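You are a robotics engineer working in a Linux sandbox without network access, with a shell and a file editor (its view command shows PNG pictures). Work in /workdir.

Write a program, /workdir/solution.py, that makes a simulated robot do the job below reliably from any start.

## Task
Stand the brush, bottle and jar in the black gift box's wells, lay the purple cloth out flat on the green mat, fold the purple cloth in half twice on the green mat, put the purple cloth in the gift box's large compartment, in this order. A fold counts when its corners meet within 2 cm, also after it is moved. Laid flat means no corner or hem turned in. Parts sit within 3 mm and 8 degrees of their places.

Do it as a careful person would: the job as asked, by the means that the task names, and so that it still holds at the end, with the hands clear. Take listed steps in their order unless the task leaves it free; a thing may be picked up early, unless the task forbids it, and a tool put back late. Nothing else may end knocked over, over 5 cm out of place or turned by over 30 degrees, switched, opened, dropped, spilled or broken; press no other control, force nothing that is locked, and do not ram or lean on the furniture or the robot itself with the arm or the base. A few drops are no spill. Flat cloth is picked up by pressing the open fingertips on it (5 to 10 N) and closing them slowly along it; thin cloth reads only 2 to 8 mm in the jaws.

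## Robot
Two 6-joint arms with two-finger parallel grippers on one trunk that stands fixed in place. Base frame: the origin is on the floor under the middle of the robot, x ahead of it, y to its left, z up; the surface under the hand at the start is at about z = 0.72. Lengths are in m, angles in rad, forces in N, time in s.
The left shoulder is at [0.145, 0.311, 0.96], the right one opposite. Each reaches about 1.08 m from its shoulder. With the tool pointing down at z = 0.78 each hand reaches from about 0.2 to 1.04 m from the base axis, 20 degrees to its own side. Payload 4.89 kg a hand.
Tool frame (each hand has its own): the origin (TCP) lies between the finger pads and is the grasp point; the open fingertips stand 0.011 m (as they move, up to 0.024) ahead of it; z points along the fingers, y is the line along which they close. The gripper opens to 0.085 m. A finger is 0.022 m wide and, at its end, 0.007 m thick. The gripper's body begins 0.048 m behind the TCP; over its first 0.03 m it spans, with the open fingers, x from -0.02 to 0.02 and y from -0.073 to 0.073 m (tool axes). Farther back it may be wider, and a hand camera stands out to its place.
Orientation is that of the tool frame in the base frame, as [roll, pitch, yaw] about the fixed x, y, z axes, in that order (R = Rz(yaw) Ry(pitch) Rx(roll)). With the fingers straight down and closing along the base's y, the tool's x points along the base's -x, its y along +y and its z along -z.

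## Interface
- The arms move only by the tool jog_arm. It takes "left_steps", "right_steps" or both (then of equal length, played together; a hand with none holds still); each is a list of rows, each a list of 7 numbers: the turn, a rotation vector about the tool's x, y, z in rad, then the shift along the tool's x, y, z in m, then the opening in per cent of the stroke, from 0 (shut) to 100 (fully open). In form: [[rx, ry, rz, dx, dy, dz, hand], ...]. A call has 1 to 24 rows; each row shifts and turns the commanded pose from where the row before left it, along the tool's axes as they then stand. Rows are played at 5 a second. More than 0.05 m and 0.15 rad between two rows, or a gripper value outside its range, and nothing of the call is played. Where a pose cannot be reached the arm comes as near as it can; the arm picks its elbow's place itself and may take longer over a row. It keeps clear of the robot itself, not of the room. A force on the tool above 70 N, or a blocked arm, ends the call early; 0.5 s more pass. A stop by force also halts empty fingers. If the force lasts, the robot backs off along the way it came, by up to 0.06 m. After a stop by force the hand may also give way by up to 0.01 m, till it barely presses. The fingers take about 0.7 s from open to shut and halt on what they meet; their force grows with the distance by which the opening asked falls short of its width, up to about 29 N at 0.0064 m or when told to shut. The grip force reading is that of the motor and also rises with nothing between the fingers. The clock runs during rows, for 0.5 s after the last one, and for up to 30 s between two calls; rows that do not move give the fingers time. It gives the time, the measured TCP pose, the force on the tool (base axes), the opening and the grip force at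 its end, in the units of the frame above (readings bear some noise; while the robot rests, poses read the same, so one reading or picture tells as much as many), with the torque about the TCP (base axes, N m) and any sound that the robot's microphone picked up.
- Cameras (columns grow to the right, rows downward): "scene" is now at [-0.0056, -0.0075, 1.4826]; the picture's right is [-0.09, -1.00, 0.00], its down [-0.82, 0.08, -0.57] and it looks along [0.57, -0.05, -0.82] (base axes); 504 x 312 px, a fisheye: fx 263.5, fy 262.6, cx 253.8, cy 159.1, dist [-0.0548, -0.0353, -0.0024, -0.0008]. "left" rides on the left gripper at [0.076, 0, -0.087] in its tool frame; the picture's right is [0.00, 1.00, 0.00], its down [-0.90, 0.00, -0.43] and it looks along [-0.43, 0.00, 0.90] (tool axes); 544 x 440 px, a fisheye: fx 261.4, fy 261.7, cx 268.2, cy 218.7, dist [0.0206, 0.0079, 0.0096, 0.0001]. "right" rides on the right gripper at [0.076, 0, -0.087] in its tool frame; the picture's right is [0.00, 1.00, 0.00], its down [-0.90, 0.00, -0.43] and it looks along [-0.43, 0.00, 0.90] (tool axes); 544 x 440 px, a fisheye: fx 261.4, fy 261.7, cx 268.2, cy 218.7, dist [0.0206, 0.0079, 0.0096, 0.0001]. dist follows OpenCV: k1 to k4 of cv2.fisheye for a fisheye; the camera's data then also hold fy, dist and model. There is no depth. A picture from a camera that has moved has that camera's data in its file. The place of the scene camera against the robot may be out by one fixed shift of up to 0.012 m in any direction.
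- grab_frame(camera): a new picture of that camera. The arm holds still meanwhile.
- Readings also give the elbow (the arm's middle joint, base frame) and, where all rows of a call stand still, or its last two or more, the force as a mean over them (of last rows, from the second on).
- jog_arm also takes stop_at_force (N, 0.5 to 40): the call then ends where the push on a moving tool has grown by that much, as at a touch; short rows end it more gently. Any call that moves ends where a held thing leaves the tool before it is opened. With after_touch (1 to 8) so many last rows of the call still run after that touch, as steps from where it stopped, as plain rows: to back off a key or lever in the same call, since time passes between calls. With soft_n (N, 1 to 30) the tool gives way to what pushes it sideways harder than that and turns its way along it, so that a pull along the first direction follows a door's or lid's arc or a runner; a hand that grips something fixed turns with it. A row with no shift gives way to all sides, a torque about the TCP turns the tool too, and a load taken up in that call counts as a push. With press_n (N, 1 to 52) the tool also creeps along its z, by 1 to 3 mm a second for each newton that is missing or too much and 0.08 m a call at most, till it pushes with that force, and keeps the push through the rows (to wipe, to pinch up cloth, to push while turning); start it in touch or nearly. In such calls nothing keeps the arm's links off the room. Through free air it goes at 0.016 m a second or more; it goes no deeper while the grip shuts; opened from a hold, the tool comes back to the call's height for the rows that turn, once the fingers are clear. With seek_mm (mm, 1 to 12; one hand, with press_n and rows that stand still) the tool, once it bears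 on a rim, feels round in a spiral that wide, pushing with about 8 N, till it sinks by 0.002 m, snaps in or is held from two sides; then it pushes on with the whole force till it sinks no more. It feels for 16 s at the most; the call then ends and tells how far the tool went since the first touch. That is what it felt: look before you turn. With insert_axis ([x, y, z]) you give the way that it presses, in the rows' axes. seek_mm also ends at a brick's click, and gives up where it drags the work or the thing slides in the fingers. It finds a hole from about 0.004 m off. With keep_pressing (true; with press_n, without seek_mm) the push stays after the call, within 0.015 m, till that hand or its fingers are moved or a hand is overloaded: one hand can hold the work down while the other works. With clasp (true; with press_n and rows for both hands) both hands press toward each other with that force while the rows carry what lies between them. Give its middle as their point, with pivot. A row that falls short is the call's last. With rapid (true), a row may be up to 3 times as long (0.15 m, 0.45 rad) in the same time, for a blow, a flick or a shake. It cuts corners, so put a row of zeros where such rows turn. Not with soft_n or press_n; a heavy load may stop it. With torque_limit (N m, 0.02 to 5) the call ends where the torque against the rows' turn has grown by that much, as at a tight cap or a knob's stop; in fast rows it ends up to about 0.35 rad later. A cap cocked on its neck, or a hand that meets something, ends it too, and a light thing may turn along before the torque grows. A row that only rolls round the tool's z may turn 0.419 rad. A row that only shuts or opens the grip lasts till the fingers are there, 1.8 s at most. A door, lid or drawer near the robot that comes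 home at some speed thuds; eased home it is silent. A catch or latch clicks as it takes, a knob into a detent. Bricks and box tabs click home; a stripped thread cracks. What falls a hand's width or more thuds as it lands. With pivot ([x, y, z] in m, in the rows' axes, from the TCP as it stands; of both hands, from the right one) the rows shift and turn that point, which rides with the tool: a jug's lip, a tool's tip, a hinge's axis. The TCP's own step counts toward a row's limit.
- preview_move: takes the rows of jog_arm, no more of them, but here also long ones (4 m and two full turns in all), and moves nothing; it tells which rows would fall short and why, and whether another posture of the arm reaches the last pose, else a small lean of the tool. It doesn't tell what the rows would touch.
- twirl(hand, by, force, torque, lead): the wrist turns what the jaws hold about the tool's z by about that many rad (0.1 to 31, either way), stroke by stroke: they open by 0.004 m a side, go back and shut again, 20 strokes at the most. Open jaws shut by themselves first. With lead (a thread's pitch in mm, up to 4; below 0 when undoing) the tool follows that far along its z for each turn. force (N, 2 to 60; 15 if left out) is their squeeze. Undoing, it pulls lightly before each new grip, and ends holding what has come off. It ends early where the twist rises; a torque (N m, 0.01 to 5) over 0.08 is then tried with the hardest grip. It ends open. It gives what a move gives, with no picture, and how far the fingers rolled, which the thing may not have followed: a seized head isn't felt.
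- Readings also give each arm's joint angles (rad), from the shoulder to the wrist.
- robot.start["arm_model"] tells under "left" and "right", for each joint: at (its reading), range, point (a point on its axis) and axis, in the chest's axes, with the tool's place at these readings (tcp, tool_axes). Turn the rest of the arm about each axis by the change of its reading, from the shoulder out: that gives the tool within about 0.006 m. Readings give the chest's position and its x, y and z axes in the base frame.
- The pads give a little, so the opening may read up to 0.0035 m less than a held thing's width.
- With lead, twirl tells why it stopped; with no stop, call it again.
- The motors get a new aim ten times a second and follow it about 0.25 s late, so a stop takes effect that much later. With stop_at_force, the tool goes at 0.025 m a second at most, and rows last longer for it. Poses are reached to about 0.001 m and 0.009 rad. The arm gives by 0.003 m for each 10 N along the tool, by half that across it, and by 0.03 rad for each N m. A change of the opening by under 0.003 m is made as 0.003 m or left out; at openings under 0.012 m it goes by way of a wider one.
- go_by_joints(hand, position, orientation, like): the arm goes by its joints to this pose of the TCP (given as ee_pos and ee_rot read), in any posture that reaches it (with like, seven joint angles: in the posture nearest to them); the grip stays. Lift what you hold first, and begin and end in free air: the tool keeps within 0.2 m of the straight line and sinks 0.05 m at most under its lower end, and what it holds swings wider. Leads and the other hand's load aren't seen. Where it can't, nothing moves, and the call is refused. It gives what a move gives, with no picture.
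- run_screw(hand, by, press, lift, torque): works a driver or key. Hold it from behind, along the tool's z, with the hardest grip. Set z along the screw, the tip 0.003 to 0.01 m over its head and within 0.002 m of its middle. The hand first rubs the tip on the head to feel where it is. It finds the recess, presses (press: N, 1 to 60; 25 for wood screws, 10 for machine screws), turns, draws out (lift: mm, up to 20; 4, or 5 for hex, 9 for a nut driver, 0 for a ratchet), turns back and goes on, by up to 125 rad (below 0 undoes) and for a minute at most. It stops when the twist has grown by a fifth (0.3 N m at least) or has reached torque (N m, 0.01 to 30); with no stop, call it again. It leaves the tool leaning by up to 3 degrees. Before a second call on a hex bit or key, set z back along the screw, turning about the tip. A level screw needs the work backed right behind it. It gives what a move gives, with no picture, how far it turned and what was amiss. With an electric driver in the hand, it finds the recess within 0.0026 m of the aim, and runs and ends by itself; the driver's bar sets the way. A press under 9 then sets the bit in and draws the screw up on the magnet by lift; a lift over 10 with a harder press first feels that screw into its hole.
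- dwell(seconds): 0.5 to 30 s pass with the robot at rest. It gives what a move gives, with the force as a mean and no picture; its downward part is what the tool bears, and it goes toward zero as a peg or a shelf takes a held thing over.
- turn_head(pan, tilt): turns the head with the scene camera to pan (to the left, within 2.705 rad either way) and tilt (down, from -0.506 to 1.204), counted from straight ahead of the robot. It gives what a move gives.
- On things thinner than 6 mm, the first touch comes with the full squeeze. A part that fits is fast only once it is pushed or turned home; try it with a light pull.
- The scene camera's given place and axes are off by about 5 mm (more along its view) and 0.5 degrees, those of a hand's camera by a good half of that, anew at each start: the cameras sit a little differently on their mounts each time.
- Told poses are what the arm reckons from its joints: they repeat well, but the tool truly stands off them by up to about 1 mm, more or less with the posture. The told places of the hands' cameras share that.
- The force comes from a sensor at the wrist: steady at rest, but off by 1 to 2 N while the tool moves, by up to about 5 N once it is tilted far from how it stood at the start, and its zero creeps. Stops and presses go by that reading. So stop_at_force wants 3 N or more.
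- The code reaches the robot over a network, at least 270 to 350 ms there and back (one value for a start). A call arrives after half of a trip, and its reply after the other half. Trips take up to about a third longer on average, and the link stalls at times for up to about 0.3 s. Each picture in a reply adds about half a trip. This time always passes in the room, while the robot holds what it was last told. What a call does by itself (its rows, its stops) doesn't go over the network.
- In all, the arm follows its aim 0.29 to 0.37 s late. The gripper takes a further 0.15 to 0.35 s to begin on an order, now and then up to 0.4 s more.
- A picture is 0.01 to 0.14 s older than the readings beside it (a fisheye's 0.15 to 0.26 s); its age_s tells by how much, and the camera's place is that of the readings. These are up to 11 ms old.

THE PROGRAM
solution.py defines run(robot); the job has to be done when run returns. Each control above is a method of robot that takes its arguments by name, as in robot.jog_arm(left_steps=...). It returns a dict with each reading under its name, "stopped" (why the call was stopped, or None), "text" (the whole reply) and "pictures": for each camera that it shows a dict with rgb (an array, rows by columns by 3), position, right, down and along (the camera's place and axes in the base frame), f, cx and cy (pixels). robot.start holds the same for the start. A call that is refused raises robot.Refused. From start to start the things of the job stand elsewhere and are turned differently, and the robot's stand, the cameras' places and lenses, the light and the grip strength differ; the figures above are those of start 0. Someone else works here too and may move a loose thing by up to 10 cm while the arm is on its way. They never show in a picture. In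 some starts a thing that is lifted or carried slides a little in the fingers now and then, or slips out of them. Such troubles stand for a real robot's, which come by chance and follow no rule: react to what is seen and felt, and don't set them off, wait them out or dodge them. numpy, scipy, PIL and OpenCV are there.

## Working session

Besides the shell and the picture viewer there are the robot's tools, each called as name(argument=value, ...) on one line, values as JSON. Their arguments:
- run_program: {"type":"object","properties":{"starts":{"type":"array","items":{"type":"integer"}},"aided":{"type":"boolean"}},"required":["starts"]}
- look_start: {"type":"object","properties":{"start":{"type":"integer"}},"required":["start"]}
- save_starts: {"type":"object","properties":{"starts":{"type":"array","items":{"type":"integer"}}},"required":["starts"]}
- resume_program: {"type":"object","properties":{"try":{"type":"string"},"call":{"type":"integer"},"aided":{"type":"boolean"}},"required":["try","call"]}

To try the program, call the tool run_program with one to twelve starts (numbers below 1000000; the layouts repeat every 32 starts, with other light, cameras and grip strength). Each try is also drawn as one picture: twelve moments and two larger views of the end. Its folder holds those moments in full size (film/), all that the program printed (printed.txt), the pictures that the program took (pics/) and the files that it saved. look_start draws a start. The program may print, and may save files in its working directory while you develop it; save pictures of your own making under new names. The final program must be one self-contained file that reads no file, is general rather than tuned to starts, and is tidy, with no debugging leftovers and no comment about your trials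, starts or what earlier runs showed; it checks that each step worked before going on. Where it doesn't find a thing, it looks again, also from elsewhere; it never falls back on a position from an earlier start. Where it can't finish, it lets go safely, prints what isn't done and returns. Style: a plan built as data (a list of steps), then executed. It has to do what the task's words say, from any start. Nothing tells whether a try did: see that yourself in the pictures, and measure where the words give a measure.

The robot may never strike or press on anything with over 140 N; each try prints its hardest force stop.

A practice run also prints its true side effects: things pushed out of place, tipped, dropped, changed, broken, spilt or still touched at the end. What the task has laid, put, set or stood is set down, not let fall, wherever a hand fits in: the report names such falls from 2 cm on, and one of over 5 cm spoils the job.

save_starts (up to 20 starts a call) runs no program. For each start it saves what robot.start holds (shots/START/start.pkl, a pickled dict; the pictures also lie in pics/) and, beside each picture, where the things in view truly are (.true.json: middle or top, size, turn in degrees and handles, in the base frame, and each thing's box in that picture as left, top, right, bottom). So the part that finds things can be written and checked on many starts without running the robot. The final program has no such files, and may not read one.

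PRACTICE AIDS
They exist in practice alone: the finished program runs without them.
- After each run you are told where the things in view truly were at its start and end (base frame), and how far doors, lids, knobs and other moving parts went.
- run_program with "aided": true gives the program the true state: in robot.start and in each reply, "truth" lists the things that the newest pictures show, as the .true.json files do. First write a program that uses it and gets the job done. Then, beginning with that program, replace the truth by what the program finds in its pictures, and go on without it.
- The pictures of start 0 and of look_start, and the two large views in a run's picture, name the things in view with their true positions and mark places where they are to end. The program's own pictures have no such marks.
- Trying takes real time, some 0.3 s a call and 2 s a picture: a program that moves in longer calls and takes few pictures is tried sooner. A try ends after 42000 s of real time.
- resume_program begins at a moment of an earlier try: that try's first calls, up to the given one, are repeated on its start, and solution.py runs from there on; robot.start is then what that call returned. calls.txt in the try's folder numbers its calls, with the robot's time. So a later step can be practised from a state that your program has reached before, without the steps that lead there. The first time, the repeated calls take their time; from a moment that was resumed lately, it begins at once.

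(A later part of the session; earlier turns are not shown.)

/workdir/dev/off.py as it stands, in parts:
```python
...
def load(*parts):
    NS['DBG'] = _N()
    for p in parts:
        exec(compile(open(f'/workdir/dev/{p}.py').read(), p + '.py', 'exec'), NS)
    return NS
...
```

```bash
cd /workdir && cat dev/things.py; ls runs | tail -30; python - <<'E'
import json
t=json.load(open('shots/0/pics/000_scene.true.json')) if __import__('os').path.exists('shots/0/pics/000_scene.true.json') else None
print(t)
E
ls shots/0 shots/0/pics
```

```text
# ---------------------------------------------------------------- seeing the mat

MAT = np.array([0.42, 0.44])     # its depth, and its width toward the gift box


def greenness(view):
    red, blue, _ = view.tints()
    return np.minimum(-red - 0.2, -blue - 0.06)


def mat_corners(views):
    """The mat's corners as the views show them together, or None."""
    chart = Chart((0.6, 0.0), 0.9, 0.004)
    green = np.any([view.shows(chart.points) & (view.sample(greenness(view), chart.points) > 0) for view in views], 0)
    for outline, area in chart.patches(ndimage.binary_opening(ndimage.binary_closing(green), iterations=3))[:1]:
        corners = rectangle_round(outline)
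        sides = np.linalg.norm(corners - np.roll(corners, 1, 0), axis=1)
        if area > 0.11 and 0.37 < sides.min() and sides.max() < 0.5:
            return corners
    return None


def mount_error(views, centre):
    """How a hand's camera sits off its told place: what makes the mat's lines fall together in its views."""
    points = Chart(centre, 0.2, 0.002).points
    on_mat = np.array([view.shows(points) & ndimage.binary_erosion(
        ndimage.binary_closing(view.sample(greenness(view), points) > 0, iterations=2), iterations=5) for view in views])
    used = on_mat & (on_mat.sum(0) > 1)
    error = np.zeros(6)
    for blur in (0.005, 0.002, 0.001):
        lines = []
        for view in views:
            light, width = view.tints()[2], blur * view.focal[0] / (view.place[2] - TABLE)
            ridges = cv2.morphologyEx(light, cv2.MORPH_TOPHAT, np.ones((5, 5), np.uint8))
            lines.append(cv2.GaussianBlur(ridges, (0, 0), width))

        def misfit(x):
            layers = np.array([view.remounted(x).sample(image, points) for view, image in zip(views, lines)])
            layers /= (layers * used).sum((1, 2), keepdims=True) / (used.sum((1, 2), keepdims=True) + 1e-9) + 1e-9
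            spread = (layers - (layers * used).sum(0) / np.maximum(used.sum(0), 1))[used]
            return np.concatenate([spread, x[:3] / 0.002, x[3:] / 0.004])
        error = refine(misfit, error, np.repeat([0.15 * blur, 0.5 * blur], 3), 6)
    return error


# ---------------------------------------------------------------- seeing the gift box

# The box's frame lies under its middle; x runs toward the insert with the wells.
BOX = np.array([0.29, 0.2, 0.03])
BOX_WALL, BOX_FLOOR, INSERT_TOP = 0.003, 0.004, 0.016
COMPARTMENT = np.array([-0.045, 0.0, BOX_FLOOR])
LONG_WELL, WIDE_WELL, NARROW_WELL = (0.095, 0.034), (0.074, -0.06), (0.1195, -0.06)


def ring(radius, count=24):
    return radius * heading(np.arange(count) * 2 * np.pi / count).T


def oblong(size, spacing):
    """Points along an oblong's sides, and the outward way at each."""
    points, ways = [], []
    for way in np.array([(1, 0), (0, 1), (-1, 0), (0, -1)]):
        reach = abs(leftward(way) @ size) / 2 - spacing / 2
        for along in np.linspace(-reach, reach, int(2 * reach / spacing) + 1):
            points.append(way * np.asarray(size) / 2 + along * leftward(way))
            ways.append(way)
    return np.array(points), np.array(ways, float)


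def box_edges():
    """Points on the box's sharp edges, and the way to the dark side of each."""
    outer, inner = oblong(BOX[:2] - 0.002, 0.008), oblong(BOX[:2] - 2 * BOX_WALL, 0.008)
    slot = oblong((0.036, 0.102), 0.004)
    edges = [(outer[0], BOX[2], -outer[1]), (inner[0], BOX[2], inner[1]), (slot[0] + LONG_WELL, INSERT_TOP, -slot[1]),
             (ring(0.017) + WIDE_WELL, INSERT_TOP, -ring(1)), (ring(0.015) + NARROW_WELL, INSERT_TOP, -ring(1))]
    return np.vstack([at_height(xy, z) for xy, z, _ in edges]), np.vstack([at_height(way, 0) for *_, way in edges])


def box_roughly(view, near, half):
    """Where a dark rim round a pale compartment and a grey insert fits best, and how well."""
    chart = Chart(near, half + 0.19, 0.005, TABLE + 0.027)
    light = np.where(view.shows(chart.points), view.sample(view.tints()[2], chart.points), np.nan)
    light = np.nan_to_num(light, nan=np.nanmedian(light) if np.isfinite(light).any() else 0.0).astype(np.float32)
    light = cv2.GaussianBlur(light, (0, 0), 1.0)
    around = Chart((0, 0), 0.1875, chart.cell).points[..., :2] + chart.cell / 2
    best = (-1.0, None)
    for yaw in np.radians(np.arange(0, 360, 4)):
        u, v = around @ heading(yaw), around @ leftward(heading(yaw))
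        beyond = np.maximum(np.abs(u) - BOX[0] / 2, np.abs(v) - BOX[1] / 2)
        pattern = np.select([beyond > 0.004, beyond > -0.01, u > 0.05], [0.0, -1.0, 0.3], 0.75).astype(np.float32)
        match = cv2.matchTemplate(light, cv2.GaussianBlur(pattern, (0, 0), 1.0), cv2.TM_CCOEFF_NORMED)
        _, score, _, cell = cv2.minMaxLoc(match)
        if score > best[0]:
            centre = chart.place(np.add(cell, len(pattern) // 2))
            best = (score, Frame(at_height(centre, TABLE + 0.008), turned(UP * yaw)))
    return best


def box_closely(views, guess, play=(0.012, 0.006, 0.003, 0.0015)):
    """The box's frame fitted to its edges in the views, and the share of the edges that were found."""
    points, ways = box_edges()
    lights = [view.tints()[2] for view in views]
    stiffness = np.array([0, 0, 1, 0.6, 0.6, 0]) * (0.3 if len(views) > 1 else 30)
    change = np.zeros(6)
    for reach in play:
        box, found, looked_for = guess.nudged(change), [], 0
        offsets = np.linspace(-reach, reach, 41)
        for view, light in zip(views, lights):
            dark = ways @ box.axes.T
            sight = view.place - box(points)
            facing = ((sight * dark).sum(1) > 0.12 * sight[:, 2]) & view.shows(box(points))
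            if not facing.any():
                continue
            across = box(points[facing])[:, None] + dark[facing][:, None] * offsets[:, None]
            step = 0.0007 * dark[facing][:, None]
            drop = np.exp(view.sample(light, across - step)) - np.exp(view.sample(light, across + step))
            best = (drop * (1 - 0.5 * (offsets / reach) ** 2)).argmax(1)
            rows = np.arange(len(best))
            clear = (drop[rows, best] > 6) & (best > 0) & (best < len(offsets) - 1)
            found.append((view, points[facing][clear], dark[facing][clear], across[rows, best][clear]))
            looked_for += facing.sum()
        if sum(len(each[1]) for each in found) < 25:
            return guess, 0.0

        def misfit(x):
            model = guess.nudged(x)
            return np.concatenate([((view.cast(model(own), seen[:, 2:]) - seen[:, :2]) * dark[:, :2]).sum(1)
                                   for view, own, dark, seen in found] + [x * stiffness])
        change = refine(misfit, change, np.repeat([0.001, 0.01], 3), 6, reach / 5)
    return guess.nudged(change), float((np.abs(misfit(change)[:-6]) < 0.0008).sum() / looked_for)


# ---------------------------------------------------------------- seeing the parts

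# A part is a stack of convex pieces on its foot; `coloured` marks those that show its tell-tale colour.
# It is gripped at the height `hold`, with the fingers ending no lower than `lowest`.
Piece = namedtuple("Piece", "points coloured")
Part = namedtuple("Part", "name pieces colour faintest width height round well hold lowest")


def turned_piece(profile, coloured):
    return Piece(np.vstack([at_height(ring(radius), z) for z, radius in profile]), coloured)


def block_piece(profile, size, coloured):
    corners = np.array([(1, 1), (-1, 1), (-1, -1), (1, -1)])
    return Piece(np.vstack([at_height(corners * (np.divide(size, 2) - inset), z)
                            for z, slim in profile for inset in (slim + np.array([(0, 0.002), (0.002, 0)]))]), coloured)


BRUSH = Part("brush", [block_piece([(0, 0), (0.008, 0)], (0.034, 0.1), True),
                       block_piece([(0.008, 0), (0.027, 0), (0.03, 0.003)], (0.034, 0.1), True)],
             lambda red, blue, light: np.minimum(red, 3 * (0.12 - blue)), 0.19,
             width=0.034, height=0.03, round=False, well=LONG_WELL, hold=0.022, lowest=0.0145)
BOTTLE = Part("bottle", [turned_piece([(0, 0.016), (0.012, 0.016)], True),
                         turned_piece([(0.012, 0.0162), (0.045, 0.0162)], False),
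                         turned_piece([(0.045, 0.016), (0.051, 0.016), (0.06, 0.008)], True),
                         turned_piece([(0.06, 0.009), (0.076, 0.009)], False)],
              lambda red, blue, light: np.minimum(blue - red - 0.1, 4 * blue), 0.43,
              width=0.032, height=0.076, round=True, well=WIDE_WELL, hold=0.042, lowest=0.03)
JAR = Part("jar", [turned_piece([(0, 0.0135), (0.017, 0.0135)], False),
                   turned_piece([(0.017, 0.014), (0.024, 0.014)], True)],
           lambda red, blue, light: np.minimum(-blue - 0.1, 3 * (0.42 - np.abs(red))) * (red > -0.15), 0.28,
           width=0.028, height=0.024, round=True, well=NARROW_WELL, hold=0.02, lowest=0.014)
PARTS = (BRUSH, BOTTLE, JAR)


def drawn(part, frame, view, chart, sunk):
    """How much of each of the chart's cells the part's colour would cover in a view."""
    canvas = np.zeros((3 * chart.size,) * 2, np.uint8)
    eye = frame.inverse()(view.place)[2]
    for piece in sorted(part.pieces, key=lambda piece: -abs(piece.points[:, 2].mean() - eye)):
        points = np.maximum(piece.points, (-1, -1, sunk))
        cells = (chart.cells(view.cast(frame(points), chart.z)) * 3 + 1) * 16
        cv2.fillConvexPoly(canvas, cv2.convexHull(np.clip(cells, -2e4, 2e4).round().astype(np.int32)),
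                           255 * piece.coloured, shift=4)
    return cv2.resize(canvas, (chart.size,) * 2, interpolation=cv2.INTER_AREA).astype(np.float32) / 255


def part_closely(part, views, guess, blurs=(4, 1.5, 0.8), sunk=0.0):
    """The part's frame fitted to its colour in the views, and how well the two overlap."""
    middle = guess(UP * part.height / 2)
    cell = np.mean([length(view.place - middle) / view.focal[0] for view in views])
    size = np.linalg.norm(np.vstack([piece.points for piece in part.pieces]) - UP * part.height / 2, axis=1).max()
    chart = Chart(middle, 1.25 * size + 14 * cell, cell, middle[2])
    shown = np.array([view.shows(chart.points) for view in views])
    seen = np.array([view.sample(part.colour(*view.tints()), chart.points) for view in views]) * shown
    if (seen > part.faintest).sum() < 12:
        return guess, 0.0
    seen = np.clip((seen / np.percentile(seen[seen > part.faintest], 60) - 0.38) / 0.3, 0, 1)
    centred, foot = Frame(middle, guess.axes), Frame(-UP * part.height / 2, np.eye(3))
    stiffness = np.array([0, 0, 100, 0, 0, 0.5, 3.0])
    stiffness[3:5] = 300 if part.round else 15

    def expected(x):
        """The colour as the cameras would show it; the last number lets its edge creep in or out."""
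        layers = [cv2.GaussianBlur(drawn(part, centred.nudged(x[:6]) * foot, view, chart, sunk), (0, 0), 1.6)
                  for view in views]
        return np.clip((np.array(layers) - 0.55 + x[6]) / 0.4 + 0.5, 0, 1) * shown

    change = np.zeros(7)
    for blur in blurs:
        def misfit(x):
            apart = [cv2.GaussianBlur(layer, (0, 0), blur).ravel() for layer in (expected(x) - seen).astype(np.float32)]
            return np.concatenate(apart + [x * stiffness])
        change = refine(misfit, change, np.append(np.repeat([1.0, 1 / size], 3) * cell * max(0.5, blur / 3), 0.05), 6)
    model = expected(change)
    near = ndimage.maximum_filter(model, (1, 9, 9)) > 0
    overlap = np.minimum(model, seen).sum() / (np.maximum(model, seen * near).sum() + 12)
    DBG.creep = change[6]  # dbg
    return centred.nudged(change[:6]) * foot, float(overlap)


def resting_frames(part, xy, way):
    """The ways the part may rest with its colour seen at xy and stretched along `way`."""
    foot = at_height(xy, TABLE + 0.006)
    if not part.round:
        return [Frame(foot, turned(UP * (way + np.pi / 2)))]
    frames = [Frame(foot, np.eye(3))]
    for yaw in np.arange(6) * np.pi / 3:
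        axes = turned(UP * yaw) @ turned([0, np.pi / 2, 0])
        frames.append(Frame(foot + UP * part.width / 2 - axes[:, 2] * part.height * 0.6, axes))
    return frames


def spot_part(part, views, near, half):
    """The part's frame where it fits best within `half` of `near`, and how well it fits."""
    level = TABLE + 0.006 + 0.7 * part.height
    chart = Chart(near, half, max(0.001, half / 250), level)
    face = part.width * (part.width if part.round else 0.1)
    places, best = [], (None, 0.0)
    for view in views:
        mask = view.shows(chart.points) & (view.sample(part.colour(*view.tints()), chart.points) > part.faintest)
        for outline, area in chart.patches(ndimage.binary_opening(mask)):
            corners = rectangle_round(outline)
            long_side = max(corners[1] - corners[0], corners[2] - corners[1], key=length)
            centre = corners.mean(0)
            if 0.15 * face < area < 2.6 * face and all(length(centre - other) > 0.012 for other, _ in places):
                places.append((centre, bearing(long_side)))
    for centre, way in sorted(places, key=lambda each: length(each[0] - near[:2]))[:8]:
        seeing = [view for view in views if view.shows(at_height(centre, level))]
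        for guess in resting_frames(part, centre, way) if seeing else []:
            frame, overlap = part_closely(part, seeing, guess, (4, 1.5))
            if overlap > best[1] and -0.012 < frame(UP * part.height / 2)[2] - TABLE < 0.075:
                best = frame, overlap
            if best[1] > 0.75:
                return best
    return best
012_start31
012_start4
012_start8
012_start9
013_start10
013_start13
013_start16
013_start19
013_start20
013_start21
013_start25
013_start27
013_start31
013_start4
013_start8
013_start9
014_start8
015_start25
016_start0
016_start13
016_start16
016_start19
016_start20
016_start21
016_start25
016_start31
016_start4
016_start6
016_start8
016_start9
{'time_s': 0.0, 'things': [{'name': 'black gift box', 'centre': [0.73, 0.13, 0.743], 'size': [0.29, 0.2, 0.03], 'yaw': 90.0, 'tilt': 0, 'foot_top_z': [0.728, 0.758], 'box': [164, 97, 241, 145]}, {'name': 'velvet brush', 'centre': [0.896, -0.034, 0.742], 'size': [0.034, 0.1, 0.03], 'yaw': 61.0, 'tilt': 10, 'foot_top_z': [0.72, 0.763], 'box': [232, 83, 248, 100]}, {'name': 'cleaner bottle', 'centre': [0.88, 0.171, 0.766], 'size': [0.032, 0.032, 0.076], 'yaw': -15.0, 'tilt': 0, 'foot_top_z': [0.728, 0.804], 'box': [189, 85, 199, 102]}, {'name': 'purple cloth', 'centre': [0.537, -0.596, 0.741], 'corners': [[0.581, -0.542, 0.73], [0.448, -0.575, 0.739], [0.419, -0.675, 0.73], [0.626, -0.63, 0.748]], 'top_z': 0.797, 'own_corners': [[0.641, -0.587, 0.721], [0.548, -0.605, 0.721], [0.419, -0.675, 0.73], [0.581, -0.542, 0.73]], 'lies_open': 0.18, 'box': [371, 124, 404, 171]}, {'name': 'green mat', 'top': [0.76, -0.26, 0.72], 'size': [0.44, 0.42], 'yaw': 90.0}, {'name': "gift box's large compartment", 'top': [0.73, 0.085, 0.732], 'size': [0.19, 0.19], 'yaw': 90.0}, {'name': 'paperback book',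 'centre': [0.528, 0.63, 0.93], 'size': [0.13, 0.198, 0.024], 'yaw': 90.0, 'tilt': 0, 'foot_top_z': [0.918, 0.942], 'box': [45, 118, 83, 169]}, {'name': 'paperback book', 'centre': [0.533, 0.632, 0.906], 'size': [0.13, 0.198, 0.024], 'yaw': 94.0, 'tilt': 0, 'foot_top_z': [0.894, 0.918], 'box': [48, 165, 67, 172]}, {'name': 'paperback book', 'centre': [0.528, 0.627, 0.879], 'size': [0.11, 0.178, 0.03], 'yaw': 91.0, 'tilt': 0, 'foot_top_z': [0.864, 0.894], 'box': [55, 169, 65, 174]}, {'name': 'paperback book', 'centre': [0.528, 0.628, 0.852], 'size': [0.13, 0.198, 0.024], 'yaw': 91.0, 'tilt': 0, 'foot_top_z': [0.84, 0.864], 'box': [55, 172, 65, 181]}, {'name': 'orange t-shirt', 'centre': [0.459, 0.352, 0.752], 'corners': [[0.51, 0.453, 0.724], [0.342, 0.305, 0.728], [0.415, 0.253, 0.722], [0.559, 0.423, 0.723]], 'top_z': 0.831, 'own_corners': [[0.455, 0.431, 0.721], [0.463, 0.359, 0.721], [0.361, 0.303, 0.721], [0.536, 0.407, 0.721]], 'lies_open': 0.2, 'neck': [0.437, 0.268, 0.725], 'box': [117, 158, 168, 216]}]}
shots/0:
pics
start.pkl

shots/0/pics:
000_left.json
000_left.png
000_left.true.json
000_right.json
000_right.png
000_right.true.json
000_scene.json
000_scene.png
000_scene.true.json
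```

```bash
cd /workdir && for s in 0 4 13 21 8 31; do echo "== $s"; grep -E "ironed|rough|pinched1|hanging1|carried1|FOLDED1|fold1 v|'fold1'" runs/016_start$s/log.txt | cut -c1-190 | grep -v "^ *[0-9.]* {'unp" | head -9; done
```

```text
== 0
 309.8 rough v 31 open 0.97 top 12 sides [284 286 284 288] [[-159, 188, 3], [125, 179, 1], [130, -107, 1], [-154, -100, 5]]
 339.9      pinched1 v 34 [0.0025, 0.0025] [[-126, 149, -12], [120, 139, -13], [130, -150, -13], [-124, -143, -11]]
 342.8      hanging1 v 35 [0.0025, 0.0025] [[-6, 146, -131], [-2, 133, -124], [16, -151, -133], [5, -141, -127]]
 350.1      carried1 v 36 [0.0025, 0.0025] [[-129, 147, -6], [-121, 140, -7], [-127, -154, -8], [-129, -144, -2]]
 365.7 fold1 v 38 open 0.5 top 19 sides [ 11 293  12 290] [[-159, 189, 2], [-150, 182, 2], [-155, -111, 1], [-157, -101, 7]]
 365.7 FOLDED1 [(11, [-9, 7, 0]), (12, [-2, 10, 6])]
 389.4 FOLDED1 [(10, [6, 8, 1]), (23, [23, 0, 4])]
== 4
 356.8 rough v 34 open 0.97 top 9 sides [288 289 293 290] [[162, 160, 7], [154, -128, 1], [-135, -130, 1], [-128, 163, 6]]
 409.2 ironed v 35 open 0.97 top 9 sides [290 291 291 294] [[138, 136, 6], [127, -154, 1], [-164, -155, 1], [-156, 136, 9]]
 435.9      pinched1 v 38 [0.0027, 0.0023] [[-116, 147, -8], [-112, -148, -13], [114, -154, -13], [114, 139, -7]]
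 438.5      hanging1 v 39 [0.0027, 0.0023] [[-18, 146, -117], [-25, -140, -113], [2, -151, -118], [9, 139, -117]]
 445.3      carried1 v 40 [0.0027, 0.0023] [[-115, 148, -14], [-114, -145, -17], [-111, -152, -17], [-109, 143, -18]]
 460.2 fold1 v 42 open 0.5 top 19 sides [292   8 295   9] [[120, 134, 5], [111, -158, 2], [107, -165, 2], [113, 130, 1]]
 460.2 FOLDED1 [(9, [-7, 4, 4]), (8, [-4, 7, 0])]
 481.7 FOLDED1 [(9, [3, 7, 4]), (9, [8, 3, 0])]
== 13
 355.9 rough v 37 open 0.97 top 13 sides [281 275 284 282] [[-137, 149, 3], [-108, -130, 1], [167, -122, 7], [145, 161, 8]]
 468.6 rough v 41 open 0.95 top 20 sides [280 279 281 270] [[-130, 146, 3], [-120, -134, 4], [159, -123, 1], [140, 157, 8]]
 518.5 ironed v 42 open 0.99 top 8 sides [293 291 286 293] [[-158, 166, 3], [-149, -127, 5], [142, -120, 1], [135, 166, 8]]
 544.7      pinched1 v 45 [0.0023, 0.0023] [[129, 153, -9], [131, -140, -7], [-126, -148, -11], [-130, 142, -4]]
 547.3      hanging1 v 46 [0.0023, 0.0023] [[2, 151, -133], [5, -142, -133], [0, -145, -131], [-10, 142, -133]]
 554.0      carried1 v 47 [0.0023, 0.0023] [[-125, 154, -18], [-128, -144, -18], [-128, -145, -15], [-130, 144, -9]]
 569.5 fold1 v 49 open 0.51 top 15 sides [296   3 289  13] [[128, 178, 1], [143, -118, 1], [143, -119, 4], [133, 170, 10]]
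 569.5 FOLDED1 [(13, [5, 8, -9]), (3, [0, 1, -3])]
 589.4 FOLDED1 [(22, [19, -7, -9]), (3, [1, 1, -3])]
== 21
 389.0 rough v 38 open 0.96 top 11 sides [283 285 280 289] [[147, -136, 1], [-136, -136, 4], [-133, 149, 3], [147, 153, 6]]
 421.4      pinched1 v 41 [0.0021, 0.0097] [[-119, -148, -13], [122, -151, -10], [128, 139, -11], [-112, 141, -8]]
 424.0      hanging1 v 42 [0.0021, 0.0097] [[-5, -142, -120], [6, -144, -128], [1, 140, -129], [-2, 144, -111]]
 430.8      carried1 v 43 [0.0021, 0.0097] [[-126, -145, -8], [-120, -150, -8], [-129, 142, -6], [-115, 143, -1]]
 445.6 fold1 v 45 open 0.5 top 19 sides [  8 292  16 288] [[147, -136, 1], [141, -141, 1], [155, 151, 1], [141, 152, 8]]
 445.6 FOLDED1 [(8, [-6, 5, 0]), (16, [14, 1, 7])]
 466.4 FOLDED1 [(14, [13, 5, -1]), (16, [-7, -13, 7])]
== 8
 296.8 rough v 31 open 0.96 top 14 sides [279 281 259 288] [[-146, -124, 1], [132, -104, 10], [98, 175, 1], [-161, 164, 1]]
 330.0      pinched1 v 34 [0.0029, 0.002] [[-120, -145, -13], [125, -134, -4], [112, 153, -13], [-112, 148, -13]]
 332.6      hanging1 v 35 [0.0029, 0.002] [[1, -146, -127], [14, -130, -127], [-8, 151, -105], [-48, 131, -106]]
 339.3      carried1 v 36 [0.0029, 0.002] [[-129, -141, -6], [-125, -128, -9], [-89, 160, -7], [-114, 153, -9]]
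 354.0 fold1 v 38 open 0.5 top 27 sides [ 13 292  30 291] [[-150, -118, 4], [-148, -105, 1], [-126, 186, 4], [-153, 173, 1]]
 354.0 FOLDED1 [(13, [-3, -13, 3]), (30, [-28, -12, -3])]
 370.1 FOLDED1 [(7, [-5, 4, 2]), (31, [-17, 26, -4])]
== 31
 406.4 rough v 35 open 0.95 top 14 sides [283 282 282 282] [[-135, 103, 9], [148, 115, 2], [159, -166, 1], [-123, -180, 2]]
 463.4 ironed v 36 open 0.99 top 12 sides [290 292 294 293] [[-170, 112, 7], [120, 116, 4], [133, -175, 1], [-161, -181, 4]]
 490.0      pinched1 v 39 [0.0027, 0.0027] [[113, 142, -7], [-119, 129, -11], [-111, -162, -13], [112, -152, -10]]
 492.8      hanging1 v 40 [0.0027, 0.0027] [[19, 138, -112], [-29, 116, -114], [-24, -168, -102], [-1, -144, -117]]
 500.0      carried1 v 41 [0.0027, 0.0027] [[-99, 143, -16], [-124, 120, -14], [-108, -167, -18], [-103, -148, -17]]
 515.0 fold1 v 43 open 0.52 top 24 sides [ 33 288  20 291] [[90, 112, 3], [115, 91, 4], [112, -197, 1], [105, -178, 2]]
 515.0 FOLDED1 [(33, [25, 22, -1]), (20, [6, 19, 1])]
 533.2 FOLDED1 [(35, [24, -26, -1]), (14, [9, -11, 0])]
```

```bash
cd /workdir && python dev/grid.py 016 330 'ironed|carried1|fold1|fold2|hanging3|stowed' 0,4,13,21 
```

```text
(1980, 1320)
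```

View /workdir/v/a.png

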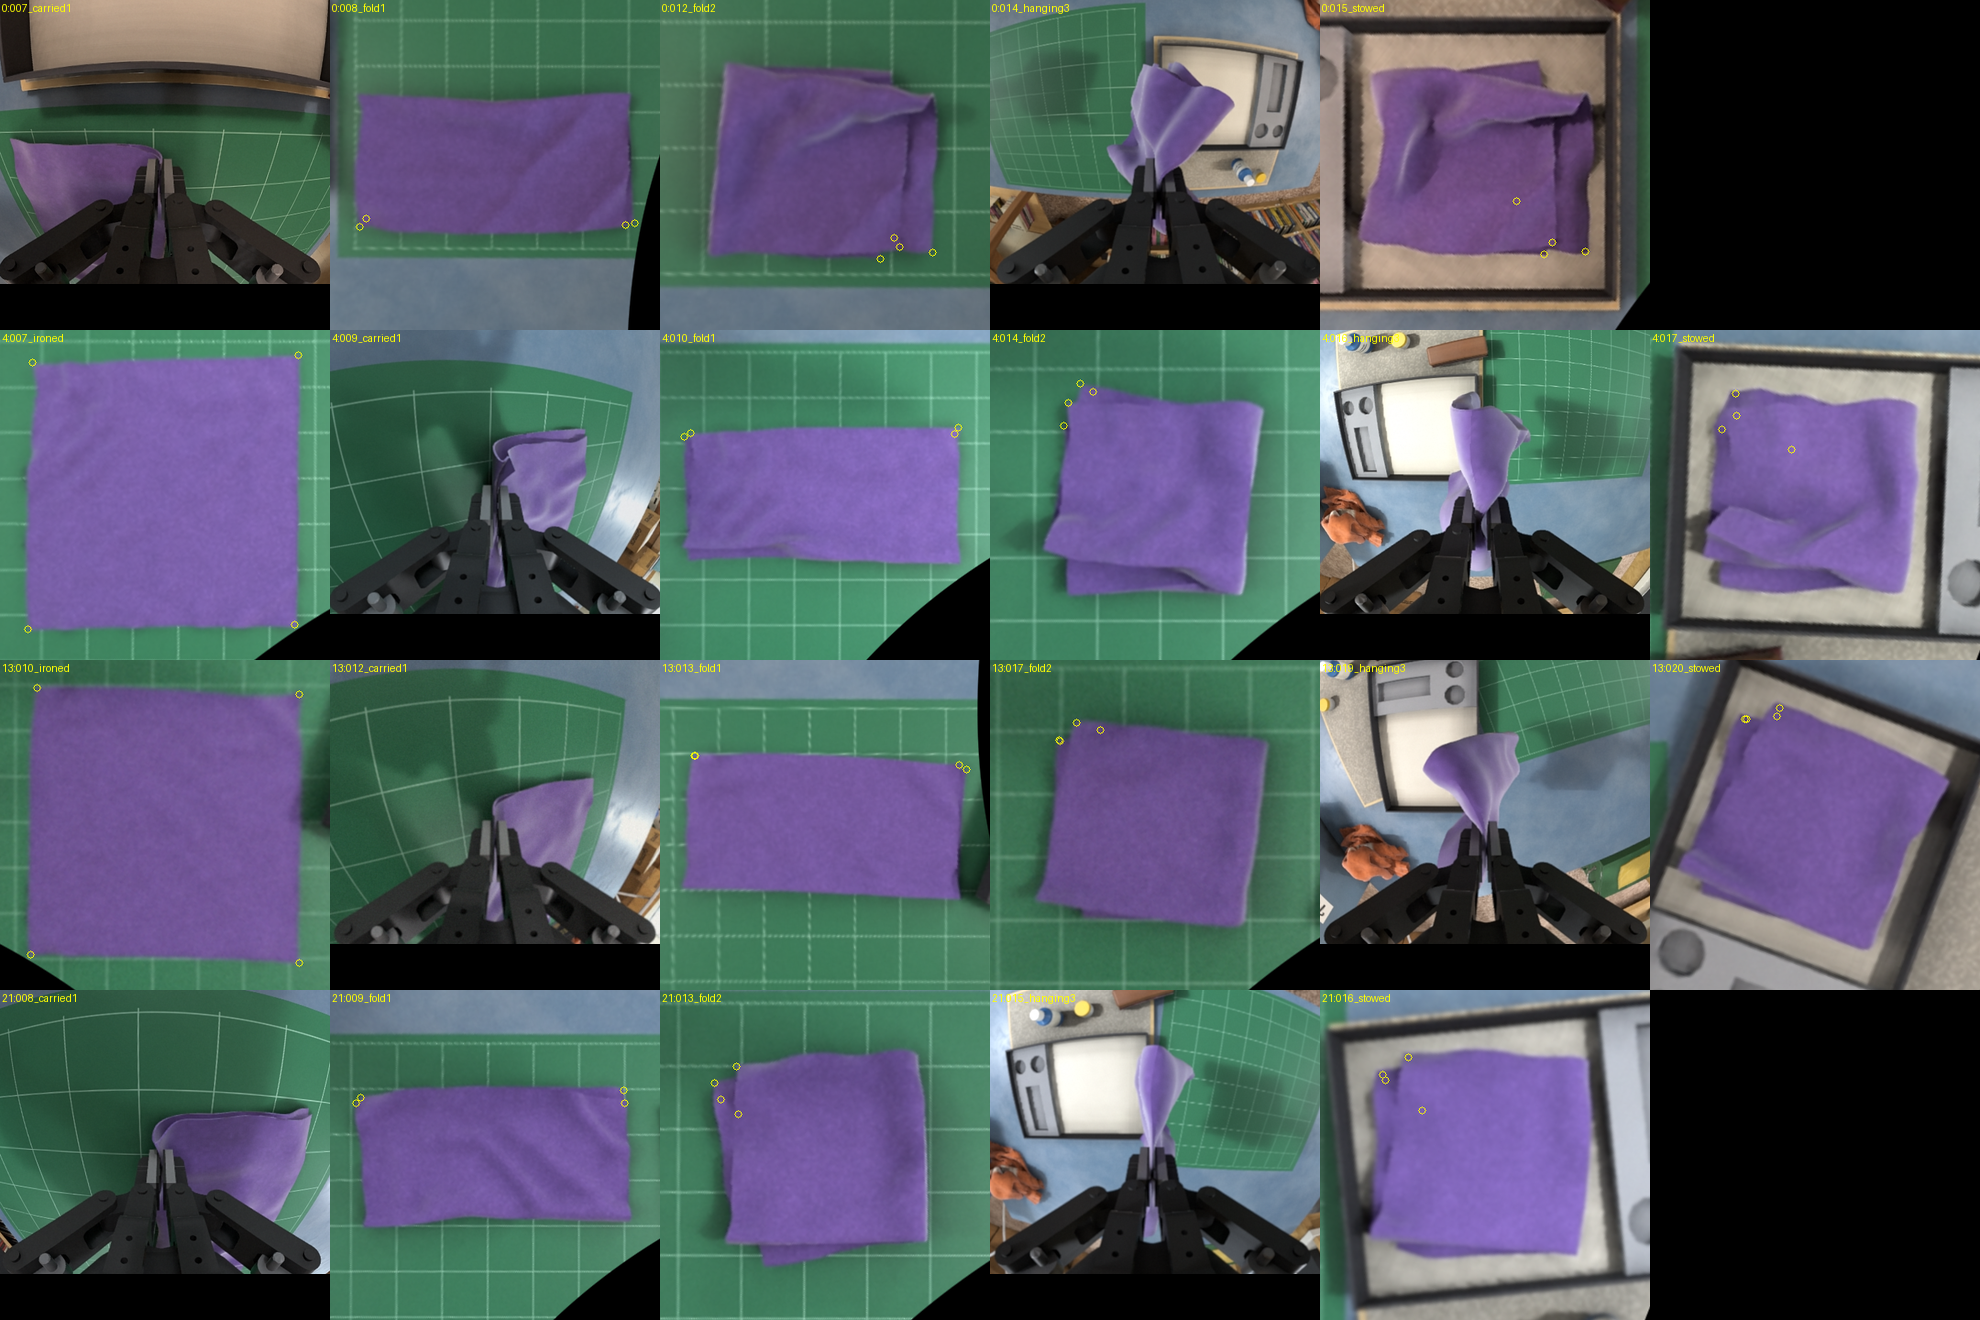

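```bash
cd /workdir && grep -hE "FOLDED|fold[12]" runs/013_start*/log.txt runs/014*/log.txt runs/015*/log.txt | cut -c1-170 | head -30; echo; for s in 0 4 13 21; do echo "== $s"; grep -E "pinched2|hanging2|carried2|FOLDED2|pinched3|hanging3" runs/016_start$s/log.txt | cut -c1-170; done
```

```text
  84.4 {'pin': 1, 'unpinch': 7, 'two': 0.53, 'corner': (0.013, 0.042), 'cap': 600, 'fold1': (-0.004, 0.038, 0.018, 0.024), 'fold2': [(0.003, 0.042, 10, 0.08), (-0.005, 0.
 285.0 {'pin': 1, 'unpinch': 4, 'two': 0.53, 'corner': (0.009, 0.046), 'cap': 600, 'fold1': (-0.004, 0.038, 0.018, 0.024), 'fold2': [(-0.005, 0.042, 7, 0.08), (0.003, 0.0
  83.1 {'pin': 1, 'unpinch': 4, 'two': 0.53, 'corner': (0.009, 0.046), 'cap': 600, 'fold1': (0.002, 0.038, 0.018, 0.03), 'fold2': [(-0.005, 0.042, 7, 0.08), (0.003, 0.038
 487.3 fold1 v 51 open 0.46 top 25 sides [ 45 258  28 283] [[173, -167, 1], [139, -141, 14], [151, 117, 15], [179, 116, 10]]
 487.3 FOLDED1 [(45, [35, 24, -13]), (28, [28, 0, -5])]
 501.4 fold2 pinch -0.005 0.042 7 0.08
 522.5 fold2 v 56 open 0.24 top 43 sides [36 19 29 47] [[176, 94, 43], [154, 105, 17], [153, 122, 9], [181, 120, 4]]
 522.5 FOLDED2 50 [[-16, 11, 43], [-6, -12, 17], [11, -14, 9], [10, 15, 4]]
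 599.3 FOLDED2 52 [[-5, 11, 20], [27, 16, 16], [-13, -17, 25], [-9, -11, 15]]
  83.6 {'pin': 0, 'unpinch': 4, 'two': 0.53, 'corner': (0.009, 0.046), 'cap': 600, 'fold1': (-0.004, 0.028, 0.015, 0.015), 'fold2': [(0.003, 0.038, 10, 0.0), (-0.005, 0.0
  83.6 {'pin': 1, 'unpinch': 0, 'two': 0.53, 'corner': (0.013, 0.042), 'cap': 600, 'fold1': (0.002, 0.038, 0.018, 0.03), 'fold2': [(-0.005, 0.042, 10, 0.0), (0.003, 0.042
 338.4 {'pin': 1, 'unpinch': 7, 'two': 0.53, 'corner': (0.013, 0.042), 'cap': 600, 'fold1': (0.002, 0.038, 0.018, 0.03), 'fold2': [(0.003, 0.042, 10, 0.08), (-0.005, 0.04
  82.8 {'pin': 1, 'unpinch': 7, 'two': 0.53, 'corner': (0.013, 0.042), 'cap': 600, 'fold1': (-0.004, 0.028, 0.015, 0.015), 'fold2': [(0.003, 0.042, 10, 0.08), (-0.005, 0.
  82.6 {'pin': 0, 'unpinch': 4, 'two': 0.53, 'corner': (0.009, 0.046), 'cap': 600, 'fold1': (-0.004, 0.038, 0.018, 0.024), 'fold2': [(-0.005, 0.042, 7, 0.08), (0.003, 0.0
 312.3 {'pin': 0, 'unpinch': 4, 'two': 0.53, 'corner': (0.009, 0.046), 'cap': 600, 'fold1': (0.002, 0.038, 0.018, 0.03), 'fold2': [(0.003, 0.038, 10, 0.0), (-0.005, 0.042
  86.0 {'pin': 1, 'unpinch': 4, 'two': 0.53, 'corner': (0.009, 0.046), 'cap': 600, 'fold1': (-0.004, 0.028, 0.015, 0.015), 'fold2': [(0.003, 0.038, 10, 0.0), (-0.005, 0.0
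 435.8 fold1 v 47 open 0.51 top 25 sides [ 49 282  12 279] [[201, 75, 1], [154, 87, 9], [160, -195, 1], [157, -200, 11]]
 435.8 FOLDED1 [(49, [48, 10, -8]), (12, [-3, 5, 10])]
 455.3 fold2 pinch 0.003 0.038 10 0.0
 471.0 FOLDED1 [(50, [47, 13, -9]), (16, [4, 5, 15])]
 498.9 fold2 pinch -0.005 0.042 10 0.0
 514.8 FOLDED1 [(50, [47, 15, -9]), (9, [0, 9, 0])]
 533.9 fold2 pinch 0.003 0.042 10 0.08
 556.1 fold2 v 58 open 0.28 top 31 sides [52 42 28 33] [[201, 57, 1], [152, 73, 9], [189, 58, 23], [186, 84, 12]]
 556.1 FOLDED2 52 [[-9, 20, 1], [1, -30, 9], [-9, 8, 23], [16, 2, 12]]
 618.0 FOLDED2 57 [[-4, 11, 13], [4, -34, 24], [-16, 19, 35], [16, 4, 17]]
  85.2 {'pin': 1, 'unpinch': 0, 'two': 0.53, 'corner': (0.013, 0.042), 'cap': 600, 'fold1': (-0.004, 0.038, 0.018, 0.024), 'fold2': [(-0.005, 0.042, 10, 0.0), (0.003, 0.0
 302.6 {'pin': 1, 'unpinch': 7, 'two': 0.53, 'corner': (0.013, 0.042), 'cap': 600, 'fold1': (0.002, 0.038, 0.018, 0.03), 'fold2': [(0.003, 0.042, 10, 0.08), (-0.005, 0.04
  84.0 {'pin': 0, 'unpinch': 7, 'two': 0.53, 'corner': (0.013, 0.042), 'cap': 600, 'fold1': (0.002, 0.038, 0.018, 0.03), 'fold2': [(0.003, 0.042, 10, 0.08), (-0.005, 0.04
  83.4 {'pin': 1, 'unpinch': 4, 'two': 0.53, 'corner': (0.009, 0.046), 'cap': 600, 'fold1': (-0.004, 0.028, 0.015, 0.015), 'fold2': [(-0.005, 0.042, 7, 0.08), (0.003, 0.0

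== 0
 389.4      pinched2 v 40 [0.0027] [[104, 70, -42], [98, 62, -43], [-125, 66, -43], [-102, 66, -39]]
 392.1      hanging2 v 41 [0.0027] [[13, 68, -120], [10, 55, -115], [-32, 53, -149], [-24, 54, -120]]
 398.9      carried2 v 42 [0.0032] [[-99, 78, -13], [-110, 62, -13], [-140, 72, -13], [-114, 69, -4]]
 413.2 FOLDED2 41 [[17, 8, 1], [6, -8, 1], [-24, 2, 1], [2, -1, 10]]
 430.3      pinched3 v 46 [0.0032] [[-84, 71, -39], [-93, 54, -39], [-124, 62, -39], [-96, 59, -30]]
 436.5      hanging3 v 47 [0.0032] [[17, 68, -112], [11, 55, -100], [4, 66, -133], [-8, 61, -100]]
 461.5 FOLDED2 67 [[4, 13, 13], [26, -29, 16], [-28, 11, 13], [-2, 4, 26]]
== 4
 481.7      pinched2 v 44 [0.0031] [[103, 80, -39], [-90, 83, -43], [-98, 80, -43], [100, 73, -43]]
 484.2      hanging2 v 45 [0.0031] [[21, 79, -112], [-52, 47, -107], [-33, 70, -107], [13, 54, -122]]
 490.7      carried2 v 46 [0.0031] [[-93, 86, -22], [-113, 77, -17], [-102, 92, -21], [-116, 60, -20]]
 505.4 FOLDED2 36 [[13, 7, 1], [-7, -1, 5], [3, 13, 1], [-10, -19, 3]]
 524.2      pinched3 v 50 [0.007] [[-86, 78, -37], [-97, 64, -32], [-97, 83, -37], [-109, 50, -34]]
 531.0      hanging3 v 51 [0.007] [[37, 38, -123], [-38, 56, -105], [-8, 74, -115], [1, 42, -129]]
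 550.2 FOLDED2 62 [[36, -20, 13], [-8, 5, 24], [-9, 22, 13], [-19, -7, 20]]
== 13
 589.4      pinched2 v 51 [0.0072] [[120, 67, -44], [-111, 75, -44], [-112, 74, -41], [101, 74, -35]]
 591.8      hanging2 v 52 [0.0072] [[4, 60, -140], [-13, 56, -137], [-29, 62, -121], [7, 70, -116]]
 598.1      carried2 v 53 [0.0072] [[-130, 66, -21], [-131, 67, -19], [-117, 82, -16], [-98, 76, -21]]
 612.3 FOLDED2 34 [[-11, -7, 1], [-12, -6, 2], [2, 9, 5], [21, 3, 1]]
 629.1      pinched3 v 57 [0.0032] [[-120, 56, -37], [-121, 57, -36], [-102, 71, -36], [-89, 68, -38]]
 635.1      hanging3 v 58 [0.0032] [[18, 55, -136], [-5, 61, -131], [3, 70, -113], [30, 52, -120]]
 653.5 FOLDED2 28 [[-11, -7, 13], [-11, -7, 15], [11, 11, 15], [11, 3, 13]]
== 21
 466.4      pinched2 v 47 [0.0028] [[-100, 72, -44], [-113, 67, -43], [113, 60, -43], [106, 47, -36]]
 468.9      hanging2 v 48 [0.0028] [[-7, 66, -117], [-13, 54, -139], [17, 54, -136], [20, 35, -124]]
 475.2      carried2 v 49 [0.0028] [[-116, 75, -12], [-134, 62, -12], [-129, 49, -12], [-116, 36, -12]]
 490.0 FOLDED2 38 [[8, 19, 1], [-10, 7, 1], [-6, -6, 1], [8, -19, 1]]
 507.5      pinched3 v 53 [0.0028] [[-88, 83, -38], [-109, 73, -38], [-107, 61, -38], [-96, 46, -38]]
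 513.5      hanging3 v 54 [0.0028] [[-17, 72, -108], [-25, 64, -126], [9, 62, -126], [17, 46, -116]]
 532.6 FOLDED2 43 [[9, 18, 13], [-13, 6, 14], [-11, 2, 13], [15, -25, 13]]grep: runs/014*/log.txt: No such file or directory
grep: runs/015*/log.txt: No such file or directory
```

```bash
cd /workdir && ls runs/016_start4 && head -5 runs/016_start4/calls.txt && wc -l runs/016_start*/calls.txt && grep -n "real" runs/016_start*/log.txt; python -c "import mujoco" ; python -c "import torch"; pip list 2>/dev/null | head -40
```

```text
calls.txt
d
film
film.png
log.txt
pics
printed.txt
solution.py
1 3.0 s jog_arm
2 4.6 s turn_head
3 5.2 s grab_frame
4 7.3 s turn_head
5 7.6 s grab_frame
  254 runs/016_start0/calls.txt
  271 runs/016_start13/calls.txt
  268 runs/016_start16/calls.txt
  281 runs/016_start19/calls.txt
  256 runs/016_start20/calls.txt
  217 runs/016_start21/calls.txt
  270 runs/016_start25/calls.txt
  239 runs/016_start31/calls.txt
  228 runs/016_start4/calls.txt
  268 runs/016_start6/calls.txt
  270 runs/016_start8/calls.txt
  249 runs/016_start9/calls.txt
 3071 total
runs/016_start0/log.txt:85: 668.4 real 4465.468675374985
runs/016_start13/log.txt:90: 653.5 real 3818.4248168468475
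runs/016_start16/log.txt:101: 682.8 real 4053.850210428238
runs/016_start19/log.txt:92: 690.0 real 4048.823746204376
runs/016_start20/log.txt:86: 642.8 real 3841.114578962326
runs/016_start21/log.txt:69: 532.6 real 3111.936197280884
runs/016_start25/log.txt:87: 714.5 real 6012.376453399658
runs/016_start31/log.txt:77: 606.0 real 3845.6169233322144
runs/016_start4/log.txt:70: 550.2 real 3411.7998905181885
runs/016_start6/log.txt:87: 682.4 real 4658.457638263702
runs/016_start8/log.txt:91: 676.8 real 4314.499402284622
runs/016_start9/log.txt:87: 657.0 real 4720.939473152161Traceback (most recent call last):
  File "<string>", line 1, in <module>
    import torch
ModuleNotFoundError: No module named 'torch'
```

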